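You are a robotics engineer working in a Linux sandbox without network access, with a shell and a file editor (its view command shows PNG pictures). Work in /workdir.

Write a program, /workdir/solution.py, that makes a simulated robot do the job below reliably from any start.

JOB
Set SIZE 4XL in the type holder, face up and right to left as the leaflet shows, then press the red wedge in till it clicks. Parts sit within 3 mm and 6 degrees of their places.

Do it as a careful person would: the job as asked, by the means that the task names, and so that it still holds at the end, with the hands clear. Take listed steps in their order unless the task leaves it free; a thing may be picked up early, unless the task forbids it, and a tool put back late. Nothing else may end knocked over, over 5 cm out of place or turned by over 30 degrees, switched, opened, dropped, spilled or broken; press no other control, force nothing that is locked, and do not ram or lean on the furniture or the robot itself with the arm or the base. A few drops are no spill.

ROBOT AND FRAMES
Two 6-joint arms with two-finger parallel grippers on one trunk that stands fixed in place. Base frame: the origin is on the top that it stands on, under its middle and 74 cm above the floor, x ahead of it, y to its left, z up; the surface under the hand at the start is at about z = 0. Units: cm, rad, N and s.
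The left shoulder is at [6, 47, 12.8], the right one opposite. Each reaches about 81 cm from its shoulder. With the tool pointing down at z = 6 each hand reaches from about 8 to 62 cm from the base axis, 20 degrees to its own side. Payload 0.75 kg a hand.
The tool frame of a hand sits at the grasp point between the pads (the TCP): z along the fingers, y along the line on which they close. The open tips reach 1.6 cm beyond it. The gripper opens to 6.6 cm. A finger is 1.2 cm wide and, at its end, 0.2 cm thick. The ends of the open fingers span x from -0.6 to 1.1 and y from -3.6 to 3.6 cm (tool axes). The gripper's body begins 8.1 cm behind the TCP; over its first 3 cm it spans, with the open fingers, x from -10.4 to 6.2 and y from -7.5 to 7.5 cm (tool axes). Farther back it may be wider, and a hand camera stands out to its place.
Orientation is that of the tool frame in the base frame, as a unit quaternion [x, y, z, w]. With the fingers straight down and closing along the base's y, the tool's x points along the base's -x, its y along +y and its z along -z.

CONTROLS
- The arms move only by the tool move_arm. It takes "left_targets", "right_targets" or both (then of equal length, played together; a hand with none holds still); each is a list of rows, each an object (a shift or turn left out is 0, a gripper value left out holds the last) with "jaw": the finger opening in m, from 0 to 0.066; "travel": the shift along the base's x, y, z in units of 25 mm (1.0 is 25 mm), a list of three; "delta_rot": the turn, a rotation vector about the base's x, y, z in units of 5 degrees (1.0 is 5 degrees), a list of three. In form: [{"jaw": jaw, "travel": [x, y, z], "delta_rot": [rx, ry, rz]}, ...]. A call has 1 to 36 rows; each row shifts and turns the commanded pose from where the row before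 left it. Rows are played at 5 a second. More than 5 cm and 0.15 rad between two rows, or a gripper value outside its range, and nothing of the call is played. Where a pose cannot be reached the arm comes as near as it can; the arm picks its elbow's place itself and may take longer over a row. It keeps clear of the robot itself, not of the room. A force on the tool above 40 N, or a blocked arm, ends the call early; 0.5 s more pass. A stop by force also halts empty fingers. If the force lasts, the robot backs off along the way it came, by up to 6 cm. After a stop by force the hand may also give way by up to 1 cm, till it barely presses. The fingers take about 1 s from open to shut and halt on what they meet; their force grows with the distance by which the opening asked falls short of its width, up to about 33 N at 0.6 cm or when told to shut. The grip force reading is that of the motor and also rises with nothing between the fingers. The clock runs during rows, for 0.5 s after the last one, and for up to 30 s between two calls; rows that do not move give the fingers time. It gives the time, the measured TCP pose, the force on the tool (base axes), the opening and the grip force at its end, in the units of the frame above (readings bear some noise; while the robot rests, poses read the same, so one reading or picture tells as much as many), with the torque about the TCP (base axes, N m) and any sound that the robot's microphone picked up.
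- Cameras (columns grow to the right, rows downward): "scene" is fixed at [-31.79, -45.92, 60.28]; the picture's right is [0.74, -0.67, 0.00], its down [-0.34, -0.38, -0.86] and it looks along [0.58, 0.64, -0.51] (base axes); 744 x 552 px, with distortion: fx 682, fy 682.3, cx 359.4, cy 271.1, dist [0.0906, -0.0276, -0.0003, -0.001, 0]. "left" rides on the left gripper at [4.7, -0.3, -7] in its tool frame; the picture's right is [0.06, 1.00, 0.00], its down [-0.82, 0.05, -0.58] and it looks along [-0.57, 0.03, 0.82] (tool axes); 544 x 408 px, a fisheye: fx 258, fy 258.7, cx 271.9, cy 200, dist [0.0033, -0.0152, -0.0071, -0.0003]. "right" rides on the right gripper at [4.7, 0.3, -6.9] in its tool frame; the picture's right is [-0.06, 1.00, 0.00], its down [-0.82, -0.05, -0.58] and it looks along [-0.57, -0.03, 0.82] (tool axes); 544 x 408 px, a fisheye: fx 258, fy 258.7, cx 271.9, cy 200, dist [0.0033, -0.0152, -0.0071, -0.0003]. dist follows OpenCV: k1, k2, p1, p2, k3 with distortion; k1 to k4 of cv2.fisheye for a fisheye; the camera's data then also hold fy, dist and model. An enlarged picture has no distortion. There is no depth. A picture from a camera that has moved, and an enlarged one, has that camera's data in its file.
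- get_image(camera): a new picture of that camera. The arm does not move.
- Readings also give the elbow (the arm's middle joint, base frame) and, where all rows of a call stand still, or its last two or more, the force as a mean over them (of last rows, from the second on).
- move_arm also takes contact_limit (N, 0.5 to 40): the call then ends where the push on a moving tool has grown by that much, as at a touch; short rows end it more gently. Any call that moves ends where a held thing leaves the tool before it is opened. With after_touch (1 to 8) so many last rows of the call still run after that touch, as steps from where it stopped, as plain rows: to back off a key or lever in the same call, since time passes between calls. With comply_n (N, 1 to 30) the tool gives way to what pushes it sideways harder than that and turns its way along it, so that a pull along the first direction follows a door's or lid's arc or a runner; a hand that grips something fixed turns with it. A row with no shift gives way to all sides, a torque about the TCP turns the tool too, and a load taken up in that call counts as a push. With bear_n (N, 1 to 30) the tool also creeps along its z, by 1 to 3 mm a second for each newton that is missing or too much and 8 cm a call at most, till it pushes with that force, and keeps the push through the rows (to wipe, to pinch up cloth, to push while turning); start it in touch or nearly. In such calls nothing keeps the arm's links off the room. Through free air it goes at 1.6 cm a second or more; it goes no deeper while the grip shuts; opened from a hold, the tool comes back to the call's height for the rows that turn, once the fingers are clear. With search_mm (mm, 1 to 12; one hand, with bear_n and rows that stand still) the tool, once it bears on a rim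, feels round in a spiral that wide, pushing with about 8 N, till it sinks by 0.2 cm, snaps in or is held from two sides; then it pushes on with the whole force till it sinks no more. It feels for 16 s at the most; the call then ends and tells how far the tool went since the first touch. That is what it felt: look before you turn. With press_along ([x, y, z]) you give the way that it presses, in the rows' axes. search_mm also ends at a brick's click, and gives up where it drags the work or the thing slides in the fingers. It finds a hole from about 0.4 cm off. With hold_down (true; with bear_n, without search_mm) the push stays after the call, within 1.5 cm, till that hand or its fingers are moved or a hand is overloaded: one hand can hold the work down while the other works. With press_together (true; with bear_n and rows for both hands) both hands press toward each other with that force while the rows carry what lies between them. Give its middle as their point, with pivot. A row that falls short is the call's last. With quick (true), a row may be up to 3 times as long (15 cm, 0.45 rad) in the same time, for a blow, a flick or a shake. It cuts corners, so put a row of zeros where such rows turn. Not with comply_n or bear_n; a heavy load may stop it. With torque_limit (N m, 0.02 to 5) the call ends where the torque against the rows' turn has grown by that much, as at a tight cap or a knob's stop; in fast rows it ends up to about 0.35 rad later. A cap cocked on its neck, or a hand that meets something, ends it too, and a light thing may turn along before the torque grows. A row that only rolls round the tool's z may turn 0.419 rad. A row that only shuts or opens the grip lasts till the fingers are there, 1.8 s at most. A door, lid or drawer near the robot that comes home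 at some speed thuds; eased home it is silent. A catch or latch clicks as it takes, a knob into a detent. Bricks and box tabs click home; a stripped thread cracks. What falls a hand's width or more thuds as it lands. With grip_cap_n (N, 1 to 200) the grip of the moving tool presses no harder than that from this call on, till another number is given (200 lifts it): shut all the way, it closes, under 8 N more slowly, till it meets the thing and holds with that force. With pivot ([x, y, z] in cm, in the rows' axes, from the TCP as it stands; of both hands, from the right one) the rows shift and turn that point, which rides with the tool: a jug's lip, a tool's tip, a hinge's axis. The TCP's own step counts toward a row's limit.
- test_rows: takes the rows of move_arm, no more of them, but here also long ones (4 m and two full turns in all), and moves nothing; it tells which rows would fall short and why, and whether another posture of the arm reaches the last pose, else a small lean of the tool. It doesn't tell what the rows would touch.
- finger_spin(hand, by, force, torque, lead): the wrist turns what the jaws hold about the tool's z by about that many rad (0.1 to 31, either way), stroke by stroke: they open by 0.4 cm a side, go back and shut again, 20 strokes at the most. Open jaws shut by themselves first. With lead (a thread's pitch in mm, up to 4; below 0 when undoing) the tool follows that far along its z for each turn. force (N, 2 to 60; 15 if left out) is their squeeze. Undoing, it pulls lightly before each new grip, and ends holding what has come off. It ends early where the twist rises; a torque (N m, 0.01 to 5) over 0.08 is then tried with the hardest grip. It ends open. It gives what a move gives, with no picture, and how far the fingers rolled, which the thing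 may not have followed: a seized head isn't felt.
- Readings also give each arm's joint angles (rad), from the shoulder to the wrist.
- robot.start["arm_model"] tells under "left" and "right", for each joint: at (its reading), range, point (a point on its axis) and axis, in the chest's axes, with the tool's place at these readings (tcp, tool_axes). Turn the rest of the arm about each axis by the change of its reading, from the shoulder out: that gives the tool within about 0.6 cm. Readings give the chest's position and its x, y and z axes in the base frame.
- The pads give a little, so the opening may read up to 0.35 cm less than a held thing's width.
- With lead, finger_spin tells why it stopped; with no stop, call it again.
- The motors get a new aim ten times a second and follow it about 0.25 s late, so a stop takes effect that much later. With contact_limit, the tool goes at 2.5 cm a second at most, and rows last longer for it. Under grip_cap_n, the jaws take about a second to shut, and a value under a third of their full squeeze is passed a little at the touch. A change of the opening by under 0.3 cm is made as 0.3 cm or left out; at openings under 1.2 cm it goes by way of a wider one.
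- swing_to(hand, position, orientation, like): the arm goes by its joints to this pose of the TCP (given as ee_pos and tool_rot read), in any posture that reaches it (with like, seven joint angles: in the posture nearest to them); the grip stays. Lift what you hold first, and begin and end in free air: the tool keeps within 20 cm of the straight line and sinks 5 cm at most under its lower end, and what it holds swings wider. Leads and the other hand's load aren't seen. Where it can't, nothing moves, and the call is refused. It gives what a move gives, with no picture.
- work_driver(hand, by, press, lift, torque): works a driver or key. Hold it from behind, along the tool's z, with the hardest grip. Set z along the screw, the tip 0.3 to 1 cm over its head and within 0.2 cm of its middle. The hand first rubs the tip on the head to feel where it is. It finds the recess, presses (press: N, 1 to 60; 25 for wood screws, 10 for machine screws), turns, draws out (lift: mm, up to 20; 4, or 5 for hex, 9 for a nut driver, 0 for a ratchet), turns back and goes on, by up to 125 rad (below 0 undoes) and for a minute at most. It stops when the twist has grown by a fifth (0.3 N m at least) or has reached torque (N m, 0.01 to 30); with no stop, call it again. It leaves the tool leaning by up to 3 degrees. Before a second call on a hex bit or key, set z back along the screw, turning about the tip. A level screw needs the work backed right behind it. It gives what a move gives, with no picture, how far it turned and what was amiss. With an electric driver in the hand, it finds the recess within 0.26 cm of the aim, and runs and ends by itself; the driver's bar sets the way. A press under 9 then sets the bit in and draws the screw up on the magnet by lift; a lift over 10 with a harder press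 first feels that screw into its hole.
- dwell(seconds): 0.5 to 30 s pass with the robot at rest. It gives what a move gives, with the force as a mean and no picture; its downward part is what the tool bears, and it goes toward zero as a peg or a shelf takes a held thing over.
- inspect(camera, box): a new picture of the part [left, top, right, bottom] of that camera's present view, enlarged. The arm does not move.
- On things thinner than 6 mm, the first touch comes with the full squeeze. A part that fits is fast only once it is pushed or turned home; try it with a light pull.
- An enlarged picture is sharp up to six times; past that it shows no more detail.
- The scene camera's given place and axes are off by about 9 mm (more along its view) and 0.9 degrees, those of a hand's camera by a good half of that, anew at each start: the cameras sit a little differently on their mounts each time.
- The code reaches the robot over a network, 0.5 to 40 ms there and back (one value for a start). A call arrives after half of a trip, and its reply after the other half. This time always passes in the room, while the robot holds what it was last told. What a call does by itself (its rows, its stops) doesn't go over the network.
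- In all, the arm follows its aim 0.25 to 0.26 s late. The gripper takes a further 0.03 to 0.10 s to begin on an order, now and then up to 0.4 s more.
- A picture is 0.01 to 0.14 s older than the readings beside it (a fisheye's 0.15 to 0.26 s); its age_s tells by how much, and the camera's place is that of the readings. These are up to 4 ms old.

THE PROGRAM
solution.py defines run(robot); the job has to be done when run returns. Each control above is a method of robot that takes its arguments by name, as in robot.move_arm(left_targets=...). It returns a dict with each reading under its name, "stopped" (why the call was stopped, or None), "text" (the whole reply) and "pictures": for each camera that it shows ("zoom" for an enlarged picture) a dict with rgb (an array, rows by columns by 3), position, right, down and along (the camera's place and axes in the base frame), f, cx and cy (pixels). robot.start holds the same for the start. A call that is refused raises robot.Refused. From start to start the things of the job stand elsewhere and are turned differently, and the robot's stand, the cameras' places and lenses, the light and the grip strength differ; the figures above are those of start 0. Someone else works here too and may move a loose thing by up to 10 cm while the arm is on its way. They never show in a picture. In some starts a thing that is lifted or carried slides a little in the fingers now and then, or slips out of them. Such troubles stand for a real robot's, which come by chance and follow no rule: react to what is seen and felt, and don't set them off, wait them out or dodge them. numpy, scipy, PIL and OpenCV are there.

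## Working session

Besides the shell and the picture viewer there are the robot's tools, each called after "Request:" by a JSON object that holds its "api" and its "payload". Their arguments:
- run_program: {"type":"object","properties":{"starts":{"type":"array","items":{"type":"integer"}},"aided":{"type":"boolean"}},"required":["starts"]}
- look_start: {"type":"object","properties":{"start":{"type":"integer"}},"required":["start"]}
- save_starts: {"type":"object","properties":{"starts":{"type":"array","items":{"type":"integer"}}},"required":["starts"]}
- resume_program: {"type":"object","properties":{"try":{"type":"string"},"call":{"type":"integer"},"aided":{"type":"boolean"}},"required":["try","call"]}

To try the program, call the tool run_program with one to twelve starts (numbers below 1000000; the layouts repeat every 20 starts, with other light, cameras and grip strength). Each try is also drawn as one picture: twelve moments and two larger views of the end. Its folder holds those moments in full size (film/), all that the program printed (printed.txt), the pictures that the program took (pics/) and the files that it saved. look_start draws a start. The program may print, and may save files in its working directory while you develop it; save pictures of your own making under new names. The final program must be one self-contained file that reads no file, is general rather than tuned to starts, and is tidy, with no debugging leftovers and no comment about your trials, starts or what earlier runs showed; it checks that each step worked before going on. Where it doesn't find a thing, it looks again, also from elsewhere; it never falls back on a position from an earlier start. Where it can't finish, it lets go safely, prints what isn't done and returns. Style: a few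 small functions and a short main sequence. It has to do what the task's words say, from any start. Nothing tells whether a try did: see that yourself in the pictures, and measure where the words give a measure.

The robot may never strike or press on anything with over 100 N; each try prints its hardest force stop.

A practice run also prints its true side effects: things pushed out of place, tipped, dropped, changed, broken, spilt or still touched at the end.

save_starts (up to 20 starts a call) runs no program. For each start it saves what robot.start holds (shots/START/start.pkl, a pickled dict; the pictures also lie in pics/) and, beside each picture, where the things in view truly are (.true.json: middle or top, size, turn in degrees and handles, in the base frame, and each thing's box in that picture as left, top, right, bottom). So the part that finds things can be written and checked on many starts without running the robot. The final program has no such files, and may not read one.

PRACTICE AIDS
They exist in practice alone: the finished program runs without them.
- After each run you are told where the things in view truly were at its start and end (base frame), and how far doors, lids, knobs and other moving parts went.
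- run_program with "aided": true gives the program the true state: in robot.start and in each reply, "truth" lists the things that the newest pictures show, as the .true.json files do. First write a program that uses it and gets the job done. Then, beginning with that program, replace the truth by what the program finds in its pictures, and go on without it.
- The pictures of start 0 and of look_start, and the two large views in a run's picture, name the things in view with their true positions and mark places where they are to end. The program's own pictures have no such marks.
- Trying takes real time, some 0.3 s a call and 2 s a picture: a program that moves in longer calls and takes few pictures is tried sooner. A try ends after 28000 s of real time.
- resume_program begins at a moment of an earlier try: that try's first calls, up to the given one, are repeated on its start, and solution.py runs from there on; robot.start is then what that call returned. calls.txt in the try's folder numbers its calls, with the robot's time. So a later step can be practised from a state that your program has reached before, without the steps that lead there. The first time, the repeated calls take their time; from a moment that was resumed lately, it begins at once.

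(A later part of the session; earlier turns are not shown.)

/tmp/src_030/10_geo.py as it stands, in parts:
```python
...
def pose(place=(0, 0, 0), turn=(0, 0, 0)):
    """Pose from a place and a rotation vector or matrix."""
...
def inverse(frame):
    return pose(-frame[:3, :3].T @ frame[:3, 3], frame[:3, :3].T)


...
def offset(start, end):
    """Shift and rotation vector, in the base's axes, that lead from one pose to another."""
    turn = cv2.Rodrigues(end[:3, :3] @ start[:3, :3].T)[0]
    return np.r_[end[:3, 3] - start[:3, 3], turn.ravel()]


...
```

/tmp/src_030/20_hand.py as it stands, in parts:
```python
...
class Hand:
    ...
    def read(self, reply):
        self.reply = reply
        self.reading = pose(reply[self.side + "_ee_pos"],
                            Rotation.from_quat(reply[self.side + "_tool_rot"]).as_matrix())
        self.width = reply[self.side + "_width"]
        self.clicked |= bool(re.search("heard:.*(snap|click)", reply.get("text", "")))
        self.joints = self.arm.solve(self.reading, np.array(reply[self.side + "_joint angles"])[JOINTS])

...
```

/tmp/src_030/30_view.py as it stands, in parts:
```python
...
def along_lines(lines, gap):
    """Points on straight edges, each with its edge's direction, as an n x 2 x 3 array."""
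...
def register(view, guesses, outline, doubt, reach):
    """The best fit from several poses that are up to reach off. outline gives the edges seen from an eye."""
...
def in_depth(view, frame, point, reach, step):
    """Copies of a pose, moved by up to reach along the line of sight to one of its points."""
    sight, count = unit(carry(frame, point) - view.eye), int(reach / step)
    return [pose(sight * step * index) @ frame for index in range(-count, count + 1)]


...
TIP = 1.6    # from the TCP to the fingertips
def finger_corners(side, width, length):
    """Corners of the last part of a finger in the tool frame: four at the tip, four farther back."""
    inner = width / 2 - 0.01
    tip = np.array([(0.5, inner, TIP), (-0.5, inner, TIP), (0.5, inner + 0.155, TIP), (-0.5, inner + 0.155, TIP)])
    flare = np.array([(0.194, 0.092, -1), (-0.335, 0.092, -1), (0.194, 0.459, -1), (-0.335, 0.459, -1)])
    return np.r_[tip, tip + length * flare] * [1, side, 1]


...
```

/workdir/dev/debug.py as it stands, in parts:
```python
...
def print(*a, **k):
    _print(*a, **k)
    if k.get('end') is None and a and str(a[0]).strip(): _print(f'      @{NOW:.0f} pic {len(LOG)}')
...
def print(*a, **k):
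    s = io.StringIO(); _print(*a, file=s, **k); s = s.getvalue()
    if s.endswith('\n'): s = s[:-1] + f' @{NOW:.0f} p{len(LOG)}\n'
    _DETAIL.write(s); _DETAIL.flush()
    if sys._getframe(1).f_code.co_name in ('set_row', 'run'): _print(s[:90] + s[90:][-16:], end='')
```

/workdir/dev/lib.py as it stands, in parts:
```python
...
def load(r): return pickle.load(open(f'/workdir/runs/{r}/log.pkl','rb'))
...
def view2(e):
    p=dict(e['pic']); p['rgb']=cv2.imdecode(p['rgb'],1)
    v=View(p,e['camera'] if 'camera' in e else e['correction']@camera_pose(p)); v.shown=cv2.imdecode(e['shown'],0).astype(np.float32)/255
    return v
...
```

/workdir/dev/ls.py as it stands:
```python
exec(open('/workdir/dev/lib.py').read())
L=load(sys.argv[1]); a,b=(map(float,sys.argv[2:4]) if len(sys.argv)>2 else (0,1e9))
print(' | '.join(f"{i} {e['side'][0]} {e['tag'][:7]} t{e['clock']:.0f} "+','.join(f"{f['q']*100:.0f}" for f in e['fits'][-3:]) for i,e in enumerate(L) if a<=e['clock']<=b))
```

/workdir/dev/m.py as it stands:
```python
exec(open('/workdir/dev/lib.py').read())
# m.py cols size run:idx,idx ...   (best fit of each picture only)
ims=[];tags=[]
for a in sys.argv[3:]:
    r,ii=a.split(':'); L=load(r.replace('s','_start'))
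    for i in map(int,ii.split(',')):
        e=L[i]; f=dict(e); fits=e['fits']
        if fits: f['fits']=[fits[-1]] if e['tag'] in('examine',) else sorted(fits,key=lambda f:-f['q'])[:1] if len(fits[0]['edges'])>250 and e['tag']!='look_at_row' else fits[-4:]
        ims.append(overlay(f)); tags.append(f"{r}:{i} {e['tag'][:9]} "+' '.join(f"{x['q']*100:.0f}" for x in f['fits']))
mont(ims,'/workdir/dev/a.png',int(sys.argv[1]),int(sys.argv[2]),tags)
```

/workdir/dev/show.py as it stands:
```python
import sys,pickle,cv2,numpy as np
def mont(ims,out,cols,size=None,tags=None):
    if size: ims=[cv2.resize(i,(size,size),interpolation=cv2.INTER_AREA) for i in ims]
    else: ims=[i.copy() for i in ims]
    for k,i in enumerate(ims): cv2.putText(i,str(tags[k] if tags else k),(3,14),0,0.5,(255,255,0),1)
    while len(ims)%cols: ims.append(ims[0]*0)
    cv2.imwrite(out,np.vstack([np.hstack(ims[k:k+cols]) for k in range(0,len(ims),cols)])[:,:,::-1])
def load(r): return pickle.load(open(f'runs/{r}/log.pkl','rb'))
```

Request:
{"api": "run_program", "payload": {"starts": [12,19,23,26,33,34]}}

```text
start 12: the program ran to its end; ended at 217 s after 182 calls; force stops 0; side effects: none; picture: runs/032_start12/film.png
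truly, at the start (base frame, cm): letter s type middle [32.8, -25.7, 1.2], turned -168.0 degrees; letter i type middle [41.1, 21.7, 1.2], turned -42.0 degrees; letter z type middle [22.2, -7.6, 1.2], turned -109.0 degrees; letter e type middle [45.1, 34.3, 1.2], turned -33.0 degrees; blank type middle [44.0, 25.1, 1.0], turned 146.0 degrees; figure four type middle [32.8, -18.1, 1.2], turned 56.0 degrees; letter x type middle [27.1, 34.0, 1.2], turned -102.0 degrees; letter l type middle [18.5, -18.0, 1.2], turned -62.0 degrees; locking wedge middle [25.4, 11.9, 2.0], turned -77.0 degrees; letter m type middle [28.0, 25.5, 2.4], turned -90.0 degrees; letter t type middle [37.5, -13.3, 2.4], turned -90.0 degrees; type stick middle [28.0, -17.5, 0.9], turned -90.0 degrees; type stick middle [28.0, 25.5, 0.9], turned -90.0 degrees; type stick middle [37.5, 25.5, 0.9], turned -90.0 degrees; type stick middle [37.5, -17.5, 0.9], turned -90.0 degrees; sample label middle [44.0, 4.0, 0.1], turned -87.0 degrees
truly, at the end (base frame, cm): letter s type middle [16.4, -1.4, 1.2], turned -93.0 degrees; letter i type middle [41.1, 21.7, 1.2], turned -42.0 degrees; letter z type middle [22.2, -7.6, 1.2], turned -109.0 degrees; letter e type middle [45.1, 34.3, 1.2], turned -33.0 degrees; blank type middle [44.0, 25.1, 1.0], turned 146.0 degrees; figure four type middle [32.8, -18.1, 1.2], turned 56.0 degrees; letter x type middle [27.1, 34.0, 1.2], turned -102.0 degrees; letter l type middle [18.5, -18.0, 1.2], turned -62.0 degrees; locking wedge middle [25.4, 11.9, 2.0], turned -77.0 degrees; letter m type middle [28.0, 25.5, 2.4], turned -90.0 degrees; type stick middle [28.0, 25.5, 0.9], turned -90.0 degrees; edge guide middle [27.2, -48.0, 1.0], turned 0.0 degrees; type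 stick middle [37.5, 25.5, 0.9], turned -90.0 degrees; type stick middle [28.0, -17.5, 0.9], turned -90.0 degrees; parts block middle [37.0, -49.8, 1.8], turned -90.0 degrees; thumb nut middle [27.0, -55.5, 1.2], turned -90.0 degrees
S: it does not show in the fingers @125 p26
S: it does not show in the fingers @130 p27
S: it does not show in the fingers @135 p28
S: it does not show in the fingers @140 p29
S: it does not show in the fingers @144 p30
S: it does not show in the fingers @149 p31
S: it does not show in the fingers @162 p35
S: it does not show in the fingers @168 p36
S: it does not show in the fingers @172 p37
S: it does not show in the fingers @177 p38
S: it does not show in the fingers @181 p39
S: it does not show in the fingers @186 p40
Stopped: too many tries with S @211 p42
Not seen in place: S, I, Z, E, blank, 4, X, L, wedge @217 p42

start 19: the program ran to its end; ended at 1010 s after 611 calls; force stops 0; side effects: none; picture: runs/032_start19/film.png
truly, at the start (base frame, cm): letter s type middle [36.0, -32.5, 1.2], turned -86.0 degrees; letter i type middle [38.8, 10.0, 1.2], turned -46.0 degrees; letter z type middle [22.3, -15.7, 1.2], turned -2.0 degrees; letter e type middle [39.4, 21.4, 1.2], turned 96.0 degrees; blank type middle [36.3, 17.8, 1.0], turned 115.0 degrees; figure four type middle [38.1, -28.6, 1.2], turned -11.0 degrees; letter x type middle [30.2, 29.3, 1.2], turned 68.0 degrees; letter l type middle [26.9, -25.1, 1.2], turned -24.0 degrees; locking wedge middle [23.7, 3.8, 2.0], turned -126.0 degrees; type stick middle [32.5, 15.5, 0.9], turned -90.0 degrees; letter m type middle [23.0, 15.5, 2.4], turned -90.0 degrees; letter t type middle [32.5, -23.3, 2.4], turned -90.0 degrees; sample label middle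 [39.0, -6.0, 0.1], turned -87.0 degrees; type stick middle [23.0, 15.5, 0.9], turned -90.0 degrees; type leaflet middle [54.4, -3.8, 13.3], turned -88.0 degrees; type stick middle [32.5, -27.5, 0.9], turned -90.0 degrees
truly, at the end (base frame, cm): letter s type middle [28.5, -10.9, 5.8], turned -90.0 degrees; letter i type middle [28.5, -9.9, 5.8], turned -90.0 degrees; letter z type middle [28.5, -8.9, 5.8], turned -90.0 degrees; letter e type middle [28.5, -7.7, 5.8], turned -90.0 degrees; blank type middle [28.5, -6.7, 5.6], turned 90.0 degrees; figure four type middle [28.5, -5.5, 5.8], turned -91.0 degrees; letter x type middle [28.5, -4.2, 5.8], turned 89.0 degrees; letter l type middle [28.5, -2.9, 5.8], turned -90.0 degrees; locking wedge middle [28.5, -1.3, 6.6], turned -90.0 degrees; type stick middle [23.0, -27.5, 0.9], turned -90.0 degrees; letter t type middle [33.1, -23.3, 2.4], turned -92.0 degrees; type stick middle [32.8, -27.5, 0.9], turned -93.0 degrees; letter m type middle [23.0, 15.6, 2.4], turned -90.0 degrees; type stick middle [23.0, 15.8, 0.9], turned -90.0 degrees; type stick middle [32.5, 15.5, 0.9], turned -90.0 degrees; lower die middle [32.0, -55.3, 3.7], turned -90.0 degrees
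Z: it is not where it was @244 p44
wedge: stopped in row 5 (right hand): the held thing left the tool; the commanded pose is d one @698 p130
wedge: stopped in row 6 (left hand): the held thing left the tool; the commanded pose is nd one @816 p144
The row is set and the wedge has clicked. @1010 p168

start 23: the program ran to its end; ended at 888 s after 566 calls; force stops 0; side effects: type m was pushed out of place; picture: runs/032_start23/film.png
truly, at the start (base frame, cm): letter s type middle [39.7, -28.3, 1.2], turned 43.0 degrees; letter i type middle [36.4, 22.6, 1.2], turned 161.0 degrees; letter z type middle [27.5, -10.2, 1.2], turned -64.0 degrees; letter e type middle [30.4, 28.9, 2.4], turned 84.0 degrees; blank type middle [29.9, 24.8, 2.2], turned -96.0 degrees; figure four type middle [39.7, -16.8, 1.2], turned 156.0 degrees; letter x type middle [14.7, 28.3, 1.2], turned -141.0 degrees; letter l type middle [26.8, -20.6, 1.2], turned -165.0 degrees; locking wedge middle [15.5, 2.4, 2.0], turned -144.0 degrees; letter t type middle [32.5, -13.3, 2.4], turned -90.0 degrees; type stick middle [29.9, 24.8, 0.9], turned -96.0 degrees; letter m type middle [23.0, 25.5, 2.4], turned -90.0 degrees; type stick middle [32.5, -17.5, 0.9], turned -90.0 degrees; type stick middle [23.0, 25.5, 0.9], turned -90.0 degrees; sample label middle [39.0, 4.0, 0.1], turned -87.0 degrees; type stick middle [23.0, -17.5, 0.9], turned -90.0 degrees
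truly, at the end (base frame, cm): letter s type middle [28.5, -0.9, 5.8], turned -91.0 degrees; letter i type middle [28.5, 0.1, 5.8], turned 89.0 degrees; letter z type middle [28.5, 1.1, 5.8], turned -91.0 degrees; letter e type middle [28.5, 2.3, 5.8], turned -91.0 degrees; blank type middle [28.5, 3.3, 5.6], turned -91.0 degrees; figure four type middle [28.5, 4.5, 5.8], turned -91.0 degrees; letter x type middle [28.5, 5.8, 5.8], turned 89.0 degrees; letter l type middle [28.5, 7.1, 5.8], turned -91.0 degrees; locking wedge middle [28.5, 8.7, 6.6], turned -89.0 degrees; type stick middle [23.0, 25.5, 0.9], turned -90.0 degrees; lower die middle [32.0, -45.3, 3.7], turned -90.0 degrees; type stick middle [29.7, 24.8, 0.9], turned -96.0 degrees; press ram middle [32.0, -49.8, 5.8], turned -90.0 degrees; edge guide middle [22.2, -48.0, 1.0], turned 0.0 degrees; type stick middle [23.0, -17.5, 0.9], turned -90.0 degrees; letter m type middle [12.0, 20.1, 1.2], turned 45.0 degrees
X: it is not where it was @532 p99
The row is set and the wedge has clicked. @888 p164

start 26: the program ran to its end; ended at 819 s after 484 calls; force stops 0; side effects: none; picture: runs/032_start26/film.png
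truly, at the start (base frame, cm): letter s type middle [41.6, -34.1, 1.2], turned -4.0 degrees; letter i type middle [40.7, 8.3, 1.2], turned -126.0 degrees; letter z type middle [28.0, -13.9, 1.2], turned 15.0 degrees; letter e type middle [41.2, 25.6, 1.2], turned 16.0 degrees; blank type middle [42.0, 19.1, 1.0], turned 178.0 degrees; figure four type middle [46.6, -22.8, 1.2], turned 83.0 degrees; letter x type middle [31.9, 28.5, 1.2], turned 107.0 degrees; letter l type middle [31.9, -27.9, 1.2], turned -65.0 degrees; locking wedge middle [16.4, 6.8, 2.0], turned -14.0 degrees; letter m type middle [28.0, 20.5, 2.4], turned -90.0 degrees; letter t type middle [37.5, -18.3, 2.4], turned -90.0 degrees; type stick middle [28.0, 20.5, 0.9], turned -90.0 degrees; type stick middle [37.5, 20.5, 0.9], turned -90.0 degrees; type stick middle [28.0, -22.5, 0.9], turned -90.0 degrees; type stick middle [37.5, -22.5, 0.9], turned -90.0 degrees; sample label middle [44.0, -1.0, 0.1], turned -87.0 degrees
truly, at the end (base frame, cm): letter s type middle [33.5, -5.9, 5.8], turned -90.0 degrees; letter i type middle [33.5, -4.9, 5.8], turned -90.0 degrees; letter z type middle [33.5, -3.9, 5.8], turned -90.0 degrees; letter e type middle [33.5, -2.7, 5.8], turned -91.0 degrees; blank type middle [33.5, -1.7, 5.6], turned 89.0 degrees; figure four type middle [33.5, -0.6, 5.8], turned -91.0 degrees; letter x type middle [33.5, 0.8, 5.8], turned 88.0 degrees; letter l type middle [33.5, 2.1, 5.8], turned -90.0 degrees; locking wedge middle [33.5, 3.7, 6.6], turned 90.0 degrees; letter m type middle [28.0, 20.5, 2.4], turned -90.0 degrees; type stick middle [27.9, -22.5, 0.9], turned -91.0 degrees; type stick middle [28.0, 20.5, 0.9], turned -90.0 degrees; type stick middle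 [37.5, -22.5, 0.9], turned -90.0 degrees; letter t type middle [37.5, -18.3, 2.4], turned -90.0 degrees; type stick middle [37.5, 20.5, 0.9], turned -90.0 degrees; edge guide middle [27.2, -53.0, 1.0], turned 0.0 degrees
The row is set and the wedge has clicked. @819 p139

start 33: the program ran to its end; ended at 883 s after 547 calls; force stops 0; side effects: none; picture: runs/032_start33/film.png
truly, at the start (base frame, cm): letter s type middle [21.7, -32.4, 1.2], turned 73.0 degrees; letter i type middle [29.2, 12.9, 1.2], turned 78.0 degrees; letter z type middle [11.8, -16.4, 1.2], turned 35.0 degrees; letter e type middle [31.8, 25.4, 1.2], turned 70.0 degrees; blank type middle [34.5, 20.0, 1.0], turned 19.0 degrees; figure four type middle [22.9, -25.2, 1.2], turned -12.0 degrees; letter x type middle [18.7, 31.0, 1.2], turned -28.0 degrees; letter l type middle [7.8, -20.1, 1.2], turned 148.0 degrees; locking wedge middle [12.0, 1.3, 2.0], turned -172.0 degrees; type leaflet middle [50.4, 6.6, 13.3], turned -97.0 degrees; type stick middle [28.3, 24.2, 0.9], turned -103.0 degrees; letter m type middle [18.0, 20.5, 2.4], turned -90.0 degrees; letter t type middle [27.5, -18.3, 2.4], turned -90.0 degrees; type stick middle [18.0, 20.5, 0.9], turned -90.0 degrees; sample label middle [34.0, -1.0, 0.1], turned -87.0 degrees; type stick middle [27.5, -22.5, 0.9], turned -90.0 degrees
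truly, at the end (base frame, cm): letter s type middle [23.5, -5.9, 5.8], turned -90.0 degrees; letter i type middle [23.5, -4.9, 5.8], turned -90.0 degrees; letter z type middle [23.5, -3.9, 5.8], turned -90.0 degrees; letter e type middle [23.5, -2.7, 5.8], turned -90.0 degrees; blank type middle [23.5, -1.7, 5.6], turned -90.0 degrees; figure four type middle [23.5, -0.5, 5.8], turned -90.0 degrees; letter x type middle [23.5, 0.8, 5.8], turned -89.0 degrees; letter l type middle [23.5, 2.1, 5.8], turned -90.0 degrees; locking wedge middle [23.5, 3.7, 6.6], turned 90.0 degrees; letter m type middle [18.0, 20.5, 2.4], turned -90.0 degrees; type stick middle [28.3, 24.1, 0.9], turned -102.0 degrees; type stick middle [18.0, -22.5, 0.9], turned -90.0 degrees; type stick middle [27.5, -22.5, 0.9], turned -90.0 degrees; lower die middle [27.0, -50.3, 3.7], turned -90.0 degrees; letter t type middle [27.5, -18.3, 2.4], turned -90.0 degrees; type stick middle [18.0, 20.5, 0.9], turned -90.0 degrees
wedge: it did not click @758 p136
The row is set and the wedge has clicked. @883 p153

start 34: the program ran to its end; ended at 877 s after 538 calls; force stops 0; side effects: none; picture: runs/032_start34/film.png
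truly, at the start (base frame, cm): letter s type middle [32.3, -29.1, 1.2], turned -3.0 degrees; letter i type middle [42.4, 22.0, 1.2], turned -161.0 degrees; letter z type middle [15.0, -11.8, 1.2], turned 90.0 degrees; letter e type middle [42.4, 30.3, 1.2], turned -1.0 degrees; blank type middle [32.6, 29.3, 2.2], turned -72.0 degrees; figure four type middle [39.4, -19.2, 2.4], turned 74.0 degrees; letter x type middle [25.8, 33.3, 1.2], turned 46.0 degrees; letter l type middle [28.3, -18.1, 1.2], turned -3.0 degrees; locking wedge middle [12.9, 11.4, 2.0], turned -117.0 degrees; letter t type middle [40.5, -15.2, 2.4], turned -106.0 degrees; type stick middle [39.4, -19.2, 0.9], turned -106.0 degrees; sample label middle [39.0, 4.0, 0.1], turned -87.0 degrees; type stick middle [23.0, -17.5, 0.9], turned -90.0 degrees; letter m type middle [23.0, 25.5, 2.4], turned -90.0 degrees; type leaflet middle [56.3, 6.4, 13.3], turned -94.0 degrees; type stick middle [23.0, 25.5, 0.9], turned -90.0 degrees
truly, at the end (base frame, cm): letter s type middle [28.5, -0.9, 5.8], turned -90.0 degrees; letter i type middle [28.5, 0.1, 5.8], turned 90.0 degrees; letter z type middle [28.5, 1.1, 5.8], turned 90.0 degrees; letter e type middle [28.5, 2.3, 5.8], turned -90.0 degrees; blank type middle [28.5, 3.3, 5.6], turned -90.0 degrees; figure four type middle [28.5, 4.4, 5.8], turned -90.0 degrees; letter x type middle [28.5, 5.8, 5.8], turned -90.0 degrees; letter l type middle [28.5, 7.0, 5.8], turned -90.0 degrees; locking wedge middle [28.5, 8.7, 6.6], turned -90.0 degrees; letter m type middle [23.0, 25.5, 2.4], turned -90.0 degrees; type stick middle [23.0, 25.5, 0.9], turned -90.0 degrees; lower die middle [32.0, -45.3, 3.7], turned -90.0 degrees; type stick middle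 [32.5, 29.3, 0.9], turned -72.0 degrees; press ram middle [32.0, -49.8, 5.8], turned -90.0 degrees; edge guide middle [22.2, -48.0, 1.0], turned 0.0 degrees; type stick middle [23.0, -17.5, 0.9], turned -90.0 degrees
The row is set and the wedge has clicked. @877 p152
```

```bash
cd /workdir; export OMP_NUM_THREADS=1; python dev/ls.py 032_start12 0 220; cat runs/032_start12/detail.txt | cut -c1-250 | head -12;  python dev/m.py 3 500 032s12:0,1,23,24,25,26,31,33,34
```

```text
0 r calibra t10 51 | 1 r calibra t12 48 | 2 r calibra t15 54 | 3 r calibra t17 54 | 4 l calibra t21 100 | 5 l survey t32 95 | 6 r survey t41  | 7 r survey t44  | 8 r survey t47  | 9 r survey t51  | 10 r survey t56  | 11 r survey t62  | 12 r survey t68  | 13 r survey t72  | 14 l survey t82  | 15 l survey t85  | 16 l survey t89  | 17 l survey t92  | 18 l survey t98  | 19 l survey t104  | 20 r examine t114 99 | 21 r examine t114 90,75 | 22 r measure t117 96 | 23 r measure t119 83,85,83 | 24 r measure t122 81,81,81 | 25 r measure t125 42,43,42 | 26 r measure t128 41,41,43 | 27 r measure t134 41,44,44 | 28 r measure t138 41,42,42 | 29 r measure t143 41,41,43 | 30 r measure t147 43,43,43 | 31 r measure t151 41,45,42 | 32 r holder_ t158 95,95 | 33 r holder_ t162 86 | 34 r measure t162 39,39,40 | 35 r measure t166 37,39,40 | 36 r measure t171 36,39,41 | 37 r measure t175 34,40,39 | 38 r measure t179 36,39,41 | 39 r measure t184 38,39,41 | 40 r survey t193  | 41 r measure t196 38,41,41
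 miss [ 0.09 -0.1  -0.19]S: it does not show in the fingers @125 p26
S: it does not show in the fingers @130 p27
S: it does not show in the fingers @135 p28
S: it does not show in the fingers @140 p29
S: it does not show in the fingers @144 p30
S: it does not show in the fingers @149 p31

S right steps 0 tip [-0.01  0.01  1.36] z [ 0.  0. -1.] cam -1.0 H0.95 s86S: it does not show in the fingers @162 p35
S: it does not show in the fingers @168 p36
S: it does not show in the fingers @172 p37
S: it does not show in the fingers @177 p38
S: it does not show in the fingers @181 p39
```

View /workdir/dev/a.png

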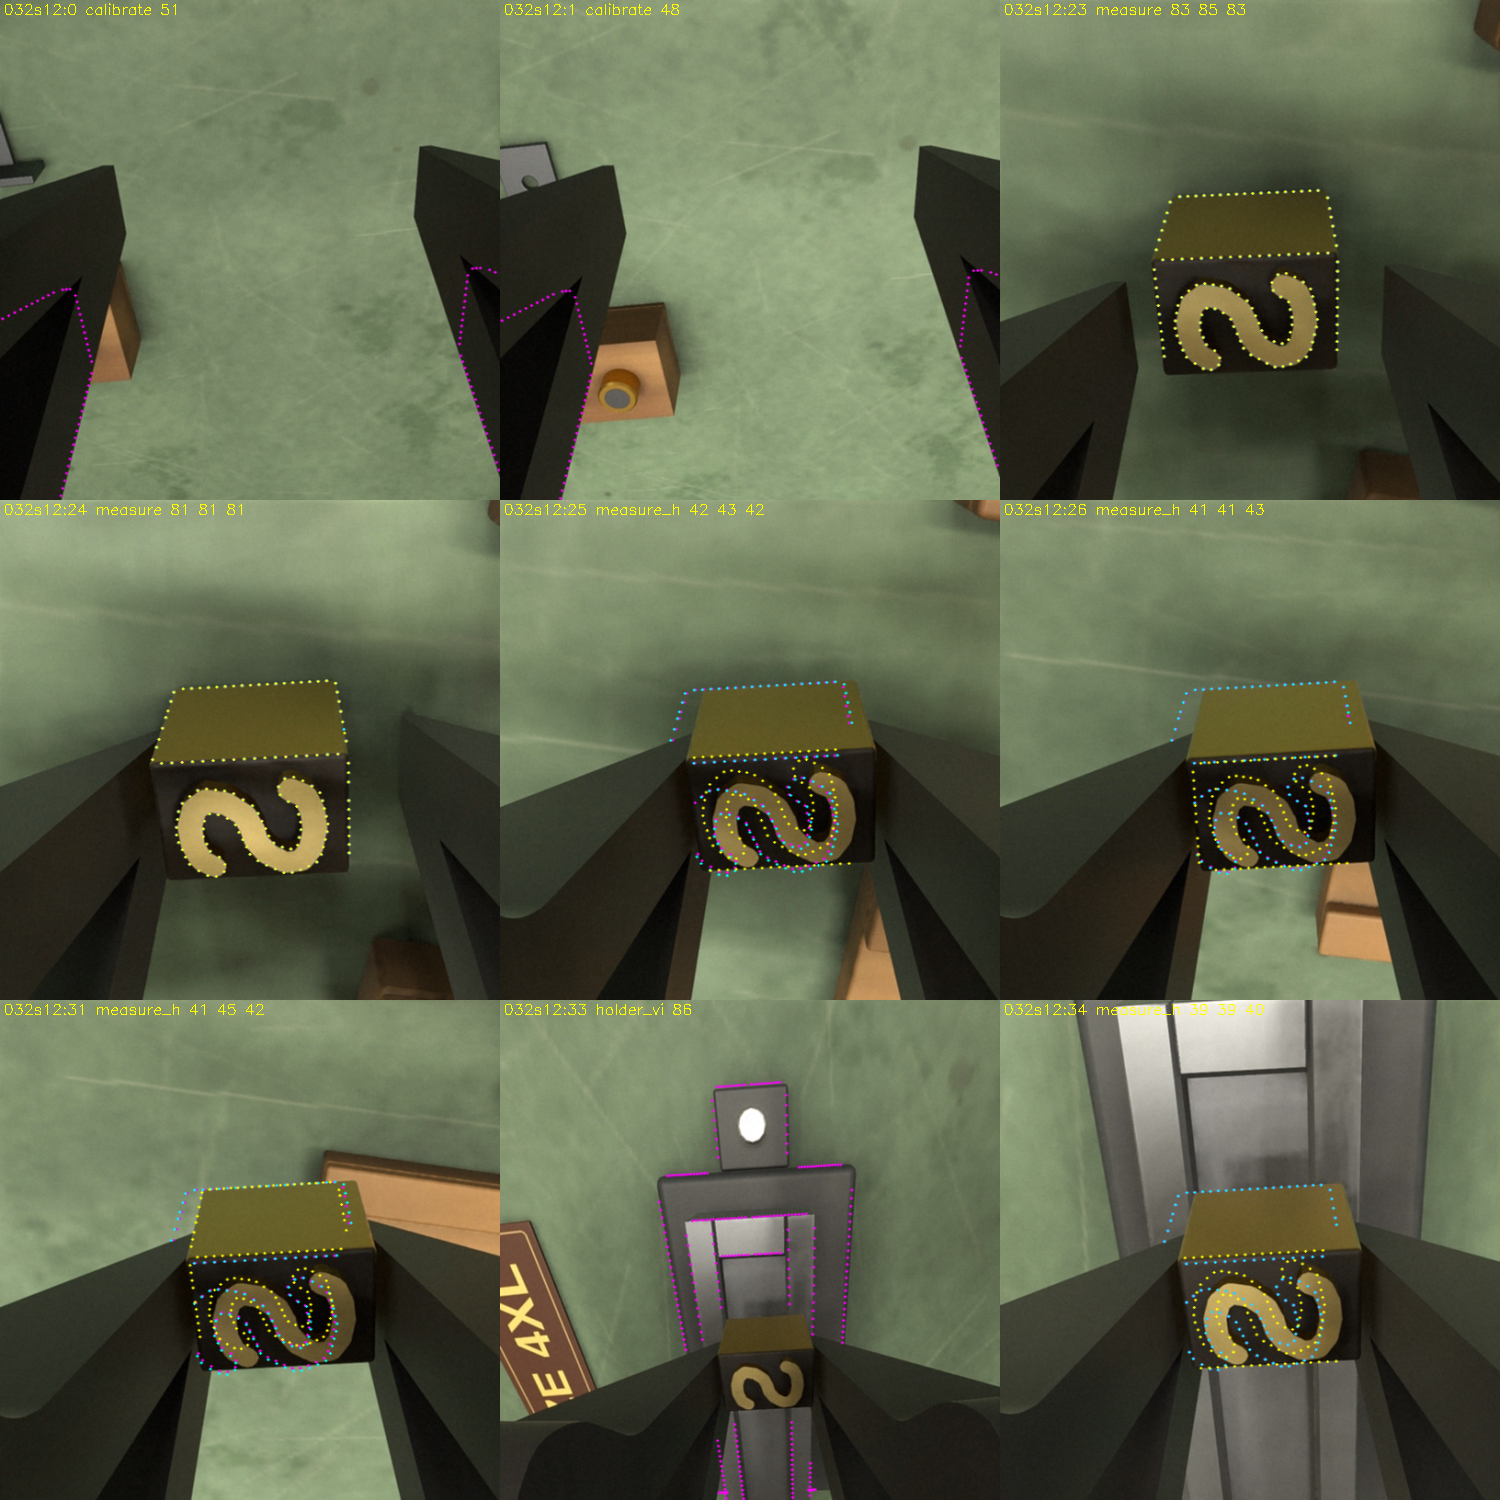

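```bash
cd /workdir; export OMP_NUM_THREADS=1; cat > dev/t_cal.py <<'E'
exec(open('/workdir/dev/lib.py').read())
import os
for d in sorted(glob.glob('/workdir/runs/03*_start*'))+sorted(glob.glob('/workdir/runs/024*_start*')):
    run=os.path.basename(d)
    try: L=load(run)
    except Exception as ex: continue
    out=[]
    for e in L:
        if e['tag']=='calibrate':
            f=e['fits'][0]; m=inverse(f['frame'])@e['tool']
            cam=inverse(e['tool'])@e['camera']
            out.append(f"{e['side'][0]} q{f['q']*100:.0f} cam-axes {(cam[:3,:3].T@m[:3,3]).round(2)}")
    print(run,out)
L=load('032_start12'); e=L[0]; v=view2(e); print(v.rgb.shape,v.f,v.centre)
v.shown[:]=1
v.logs = np.minimum(v.logs, np.percentile(v.logs, 3, axis=(0, 1)).astype(np.float32) + 0.7)
fingers = [finger_corners(side, e['width'], 1.5) for side in (1, -1)]
edges = along_lines([finger[pair] for finger in fingers for pair in ([0, 1], [0, 2], [1, 5], [2, 6])], 0.08)
for dy in (-2,-1,0):
    t=time.time()
    m=register(v,in_depth(v,pose(v.camera[:3,1]*dy)@e['tool'],(0,0,TIP),2.5,.15),lambda eye:edges,[1,1,1,.005,.005,.005],1.5)
    mm=inverse(m.frame)@e['tool']; print(dy,m.share,(inverse(e['tool'])@e['camera'])[:3,:3].T@mm[:3,3],time.time()-t)
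E
python dev/t_cal.py
```

```text
030_start1 ['r q99 cam-axes [0.18 0.01 0.24]', 'l q100 cam-axes [0.24 0.17 0.38]']
030_start17 ['r q93 cam-axes [-0.07  0.48 -0.08]', 'l q100 cam-axes [-0.45  0.34 -0.29]']
030_start18 ['r q99 cam-axes [0.34 0.45 0.64]', 'l q100 cam-axes [ 0.11 -0.15 -0.18]']
030_start8 ['r q61 cam-axes [0.19 0.58 1.49]', 'r q63 cam-axes [0.19 0.58 1.48]', 'r q99 cam-axes [0.38 0.9  0.47]', 'l q99 cam-axes [0.33 0.22 0.65]']
031_start10 ['r q100 cam-axes [-0.61  0.31 -0.13]', 'l q99 cam-axes [-0.    1.03  0.27]']
031_start11 ['r q97 cam-axes [ 0.04 -0.04 -0.24]', 'l q100 cam-axes [0.06 0.06 0.51]']
031_start2 ['r q100 cam-axes [0.03 0.49 0.35]', 'l q100 cam-axes [0.25 0.27 0.05]']
031_start4 ['r q100 cam-axes [-0.48 -0.21 -0.26]', 'l q89 cam-axes [0.42 0.25 0.21]']
031_start7 ['r q99 cam-axes [-0.03  0.86  0.29]', 'l q97 cam-axes [0.32 0.06 0.57]']
031_start9 ['r q99 cam-axes [ 0.43 -0.35  0.17]', 'l q100 cam-axes [-0.12  0.27 -0.07]']
032_start12 ['r q51 cam-axes [-0.22 -0.84  2.24]', 'r q48 cam-axes [-0.22 -0.86  2.26]', 'r q54 cam-axes [0.01 0.4  1.58]', 'r q54 cam-axes [0.01 0.4  1.58]', 'l q100 cam-axes [0.15 0.11 0.19]']
032_start19 ['r q93 cam-axes [ 0.41  0.76 -0.  ]', 'l q100 cam-axes [-0.58  0.13  0.42]']
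032_start23 ['r q98 cam-axes [-0.05  0.37 -0.14]', 'l q100 cam-axes [-0.12  0.5  -0.11]']
032_start26 ['r q99 cam-axes [0.48 0.19 1.06]', 'l q100 cam-axes [ 0.15 -0.1   0.15]']
032_start33 ['r q100 cam-axes [0.18 0.54 0.26]', 'l q100 cam-axes [-0.19 -0.1   0.3 ]']
032_start34 ['r q89 cam-axes [0.25 0.35 0.51]', 'l q100 cam-axes [0.15 0.19 0.09]']
024_start0 ['r q91 cam-axes [ 0.13  0.29 -1.08]', 'l q98 cam-axes [0.69 0.4  0.78]']
024_start15 ['r q99 cam-axes [ 0.13 -0.01 -0.75]', 'l q98 cam-axes [0.05 0.46 0.3 ]']
024_start5 ['r q99 cam-axes [-0.13  0.05  0.74]', 'l q100 cam-axes [ 0.08  0.07 -0.39]']
024_start8 ['r q65 cam-axes [0.19 0.58 1.48]', 'r q64 cam-axes [0.19 0.58 1.48]', 'r q100 cam-axes [0.38 0.9  0.47]', 'l q99 cam-axes [0.33 0.22 0.65]']
(544, 544, 3) 779.4 [284.2 368. ]
-2 0.5313368710604581 [0.01 0.4  1.58] 0.24284076690673828
-1 0.737834226737902 [-0.19  0.9   0.21] 0.2344048023223877
0 0.5084902123559879 [-0.22 -0.83  2.24] 0.23682713508605957
```

```bash
cd /workdir; export OMP_NUM_THREADS=1; cat > dev/mk_cal.py <<'E'
exec(open('/workdir/dev/lib.py').read())
import os
C=[];seen=set()
for d in sorted(glob.glob('/workdir/runs/0[23]*_start*'))[::-1]:
    run=os.path.basename(d); s=run.split('start')[1]
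    if s in seen: continue
    try: L=load(run)
    except Exception as ex: continue
    c=[dict(e,run=run) for e in L if e['tag']=='calibrate' and 'camera' in e]
    if c: seen.add(s); C+=c
pickle.dump(C,open('/tmp/cal.pkl','wb')); print(len(C),sorted(map(int,seen)))
mont([cv2.imdecode(e['pic']['rgb'],1) for e in C],'/workdir/dev/a.png',8,200,[e['run'][9:]+e['side'][0] for e in C])
E
python dev/mk_cal.py
```

```text
43 [0, 1, 2, 4, 5, 7, 8, 9, 10, 11, 12, 15, 17, 18, 19, 23, 26, 33, 34]
```

View /workdir/dev/a.png

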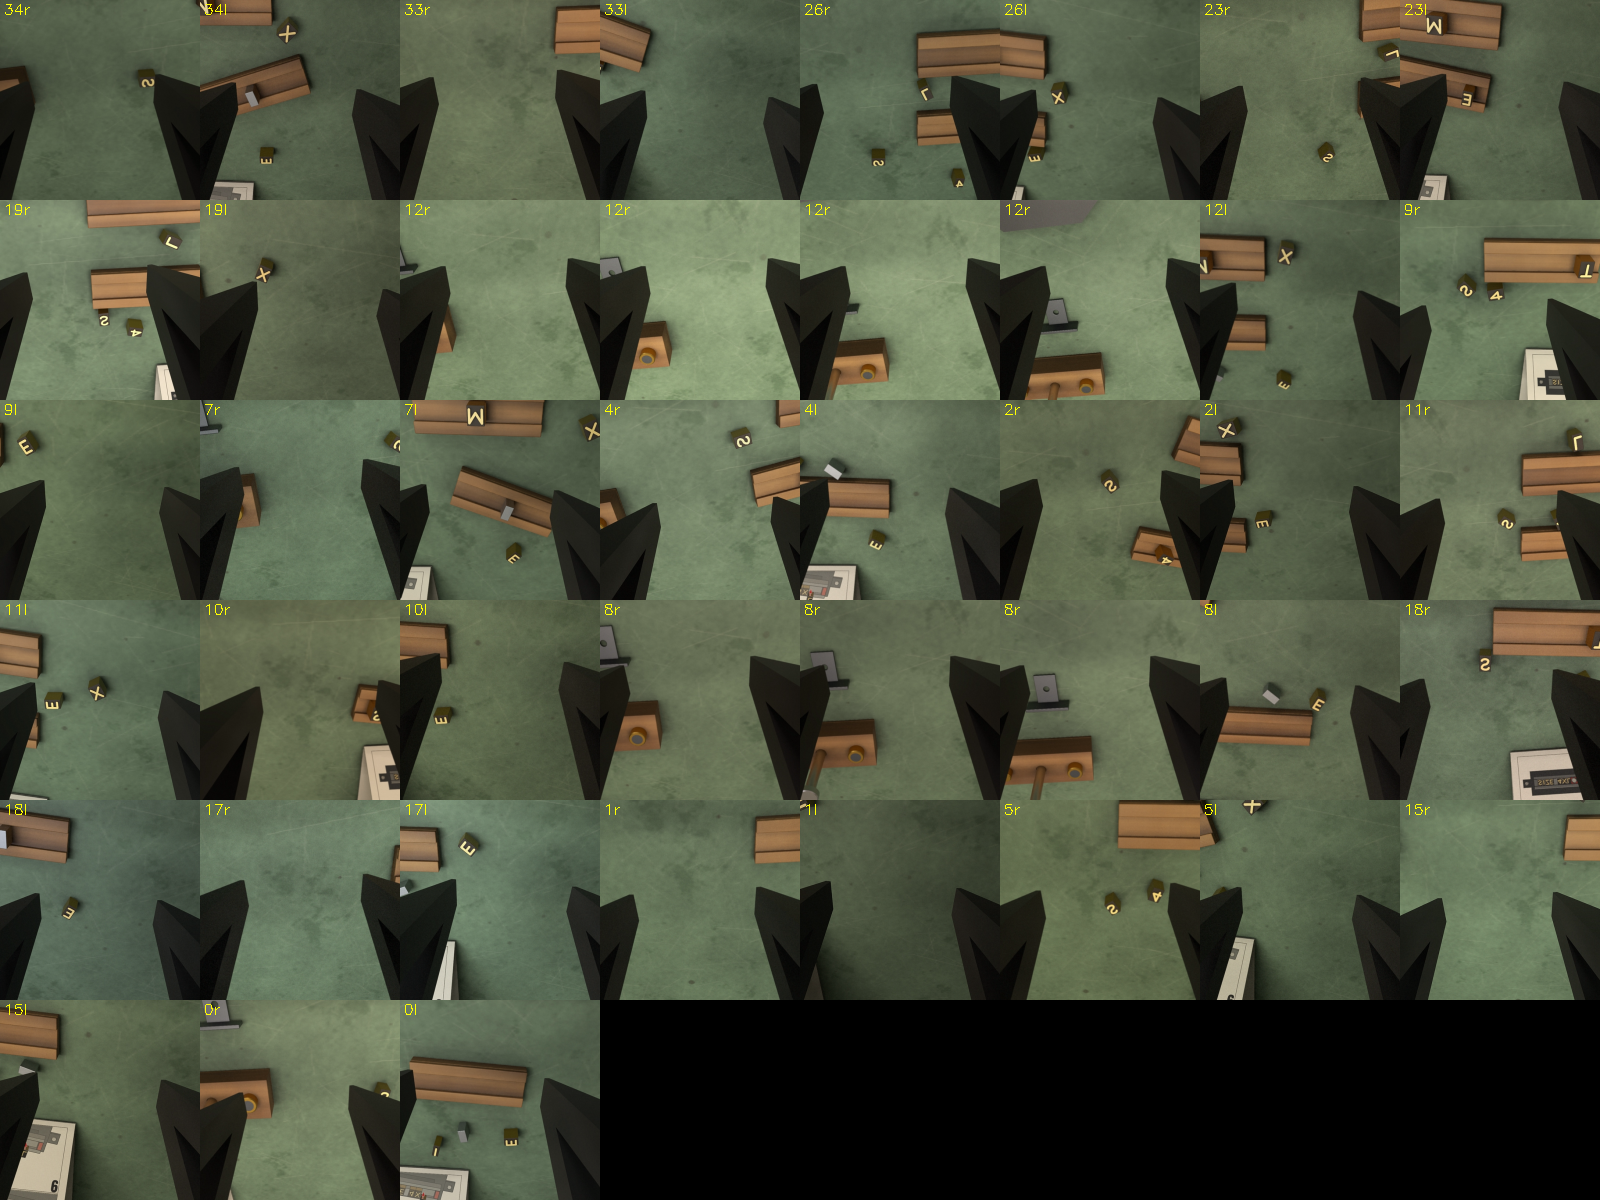

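```bash
cd /workdir; export OMP_NUM_THREADS=1; cat > dev/t_cal2.py <<'E'
exec(open('/workdir/dev/lib.py').read())
C=pickle.load(open('/tmp/cal.pkl','rb'))
rng=np.random.default_rng(0)
def cal(e,tool):
    v=view2(e); v.shown[:]=1
    table=np.median(v.logs,axis=(0,1)).astype(np.float32)
    v.logs=np.clip(v.logs,table-0.8,table-0.2)
    fingers = [finger_corners(side, e['width'], 1.5) for side in (1, -1)]
    edges = along_lines([finger[pair] for finger in fingers for pair in ([0, 1], [0, 2], [1, 5], [2, 6])], 0.08)
    aside=[pose(v.camera[:3,:2]@s) for s in itertools.product(np.arange(-1.6,1.7,0.8),repeat=2)]
    guesses=[g for s in aside for g in in_depth(v,s@tool,(0,0,TIP),2.5,0.2)]
    m=register(v,guesses,lambda eye:edges,[1,1,1,.005,.005,.005],0.45)
    return m
for e in C:
    res=[];t=time.time()
    ref=cal(e,e['tool']); t=time.time()-t
    for k in range(3):
        sh=rng.uniform(-1,1,3)*[1.8,1.8,2]
        m=cal(e,pose(ref.frame[:3,3]+e['camera'][:3,:3]@sh,e['tool'][:3,:3]))
        res.append(f"{m.share*100:.0f}/{np.linalg.norm(offset(m.frame,ref.frame)[:3]):.2f}")
    old=e['fits'][0]
    print(e['run'][9:]+e['side'][0],f"old {old['q']*100:.0f} new {ref.share*100:.0f} d{np.linalg.norm(offset(old['frame'],ref.frame)[:3]):.2f}",*res,f'{t:.1f}s',(e['camera'][:3,:3].T@(e['tool'][:3,3]-ref.frame[:3,3])).round(2) if old['q']<.8 else '')
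E
python dev/t_cal2.py
```

```text
34r old 89 new 92 d0.03 92/0.00 92/0.00 92/0.00 1.1s 
34l old 100 new 99 d0.02 99/0.00 99/0.00 99/0.00 1.5s 
33r old 100 new 99 d0.04 99/0.00 99/0.00 99/0.00 1.2s 
33l old 100 new 99 d0.02 99/0.00 99/0.00 99/0.00 1.5s 
26r old 99 new 100 d0.03 100/0.00 100/0.00 100/0.00 1.7s 
26l old 100 new 99 d0.03 99/0.00 99/0.00 99/0.00 1.1s 
23r old 98 new 97 d0.04 97/0.00 97/0.00 97/0.00 1.1s 
23l old 100 new 100 d0.03 100/0.00 100/0.00 100/0.00 1.1s 
19r old 93 new 92 d0.05 92/0.00 92/0.00 92/0.00 1.1s 
19l old 100 new 100 d0.03 100/0.00 100/0.00 100/0.00 1.1s 
12r old 51 new 99 d2.75 99/0.00 99/0.00 99/0.00 1.9s [-0.19  0.94  0.13]
12r old 48 new 97 d2.78 97/0.00 97/0.00 97/0.00 1.1s [-0.19  0.94  0.14]
12r old 54 new 96 d1.55 96/0.00 96/0.00 96/0.00 1.6s [-0.19  0.93  0.14]
12r old 54 new 97 d1.55 97/0.00 97/0.00 97/0.00 1.1s [-0.19  0.93  0.14]
12l old 100 new 100 d0.04 100/0.00 100/0.00 100/0.00 1.2s 
9r old 99 new 99 d0.01 99/0.00 99/0.00 99/0.00 2.0s 
9l old 100 new 99 d0.02 99/0.00 99/0.00 99/0.00 1.1s 
7r old 99 new 100 d0.04 100/0.00 100/0.00 100/0.00 1.1s 
7l old 97 new 99 d0.03 99/0.00 99/0.00 99/0.00 1.0s 
4r old 100 new 100 d0.04 100/0.00 100/0.00 100/0.00 1.0s 
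4l old 89 new 87 d0.05 87/0.00 87/0.00 87/0.00 1.1s 
2r old 100 new 99 d0.03 99/0.00 99/0.00 99/0.00 1.9s 
2l old 100 new 100 d0.03 100/0.00 100/0.00 100/0.00 1.1s 
11r old 97 new 100 d0.05 100/0.00 100/0.00 100/0.00 1.5s 
11l old 100 new 100 d0.03 100/0.00 100/0.00 100/0.00 1.3s 
10r old 100 new 99 d0.04 99/0.00 99/0.00 99/0.00 1.2s 
10l old 99 new 98 d0.04 98/0.00 98/0.00 98/0.00 1.7s 
8r old 61 new 100 d1.13 100/0.00 100/0.00 100/0.00 1.1s [0.39 0.92 0.43]
8r old 63 new 98 d1.12 98/0.00 98/0.00 98/0.00 1.1s [0.38 0.92 0.43]
8r old 99 new 98 d0.03 98/0.00 98/0.00 98/0.00 1.0s 
8l old 99 new 100 d0.03 100/0.00 100/0.00 100/0.00 1.0s 
18r old 99 new 100 d0.02 100/0.00 100/0.00 100/0.00 1.0s 
18l old 100 new 100 d0.03 100/0.00 100/0.00 100/0.00 1.0s 
17r old 93 new 100 d0.10 100/0.00 100/0.00 100/0.00 1.0s 
17l old 100 new 99 d0.03 99/0.00 99/0.00 99/0.00 1.1s 
1r old 99 new 99 d0.03 99/0.00 99/0.00 99/0.00 1.1s 
1l old 100 new 100 d0.02 100/0.00 100/0.00 100/0.00 1.0s 
5r old 99 new 98 d0.02 98/0.00 98/0.00 98/0.00 1.0s 
5l old 100 new 100 d0.03 100/0.00 100/0.00 100/0.00 1.1s 
15r old 99 new 100 d0.05 100/0.00 100/0.00 100/0.00 1.1s 
15l old 98 new 100 d0.03 100/0.00 100/0.00 100/0.00 1.1s 
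0r old 91 new 100 d0.10 100/0.00 100/0.00 100/0.00 1.1s 
0l old 98 new 92 d0.02 92/0.00 92/0.00 92/0.00 1.1s 
```

```bash
cd /workdir; export OMP_NUM_THREADS=1; python dev/ls.py 032_start23 505 720; sed -n '12,24p' runs/032_start23/detail.txt | cut -c1-250
```

```text
95 r look_at t512 99,100,98 | 96 l examine t526 97 | 97 l examine t526 91,91 | 98 l measure t532 4,6,6 | 99 l examine t540 73,74,75 | 100 l examine t540 53,53 | 101 l measure t546 77,81,80 | 102 l measure t551 71,72,72 | 103 l measure t553 70,68,73 | 104 l measure t557 58,66 | 105 l survey t562  | 106 l measure t575 66,68 | 107 l examine t591  | 108 r examine t606  | 109 l survey t615  | 110 l survey t616  | 111 l survey t623  | 112 l examine t628 99 | 113 l examine t628 97,97 | 114 l measure t635 96 | 115 l measure t638 97 | 116 l measure t639 99 | 117 l measure t642 88 | 118 l survey t647  | 119 l measure t656 83 | 120 l examine t678 100 | 121 l examine t678 100,100 | 122 l measure t683 87 | 123 l measure t686 82,91 | 124 l measure t688 88 | 125 l measure t690 88 | 126 l measure t693 83 | 127 l holder_ t698 93,93 | 128 l holder_ t702 80 | 129 l measure t702 81 | 130 l holder_ t707 64 | 131 l measure t707 92
4 right steps 0 tip [-0.    0.18  1.29] z [ 0.    0.18 -0.98] cam -1.0 H0.92 s82 s81 [ 0.05 -0.02  0.13] down [-0.01  1.2  -0.06] slid [-0.13  0.15 -0.07] down [-0.13  0.11 -0.07] H0.97 S100 0.02 I100 0.04 Z99 0.04 E100 0.13 498 0.15 @512 p96
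X: it is not where it was @532 p99
 miss [0.2  0.07 0.07]
X left steps 3 tip [-0.   -0.08  1.13] z [-0.   -0.07  1.  ] cam 1.0 put down @589 p107
 miss [ 0.   -0.17  0.05]
X left steps 1 tip [0.14 0.01 1.23] z [ 0.48 -0.01 -0.88] cam 0.0 put down @671 p120
 miss [-0.02 -0.08 -0.  ]
X left steps 0 tip [-0.01  0.1   1.31] z [ 0.    0.01 -1.  ] cam 1.0 H0.93 s80 s64 [-0.03  0.02 -0.08] down [-0.07  0.96  0.04] slid [0.02 0.14 0.01] down [-0.03  0.07  0.03] H0.99 S100 -0.03 I100 -0.01 Z99 -0.00 E98 0.03 497 0.04 X100 0.10 @722 p133
 miss [-0.05  0.09  0.05]
L right steps 0 tip [-0.    0.44  1.32] z [ 0.    0.35 -0.93] cam -1.0 H0.88 s73 s72 [ 0.11 -0.09 -0.01] s75 [ 0.03 -0.02  0.09] down [-0.05  1.04 -0.07] slid [-0.17  0.09 -0.06] down [-0.17  0.05 -0.06] H0.96 S100 0.01 I100 0.02 Z99 0.01 E100 0.03 4
 miss [-0.01 -0.09  0.14]
wedge left steps 0 tip [-0.01  0.05  1.46] z [ 0.01 -0.   -1.  ] cam 1.0 H0.95 s76 s80 [0.04 0.03 0.2 ] down [ 0.04 -0.05  0.09] slid [ 0.01 -0.05  0.1 ] down [ 0.01 -0.06  0.11] H0.98 S99 -0.04 I100 -0.03 Z99 -0.02 E100 -0.00 497 0.01 X100 0.02 L98 
The row is set and the wedge has clicked. @888 p164
```

```bash
cd /workdir; export OMP_NUM_THREADS=1; python dev/m.py 3 500 032s23:96,98,99,100,101,103,104,111,112
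```

```text
(no output)
```

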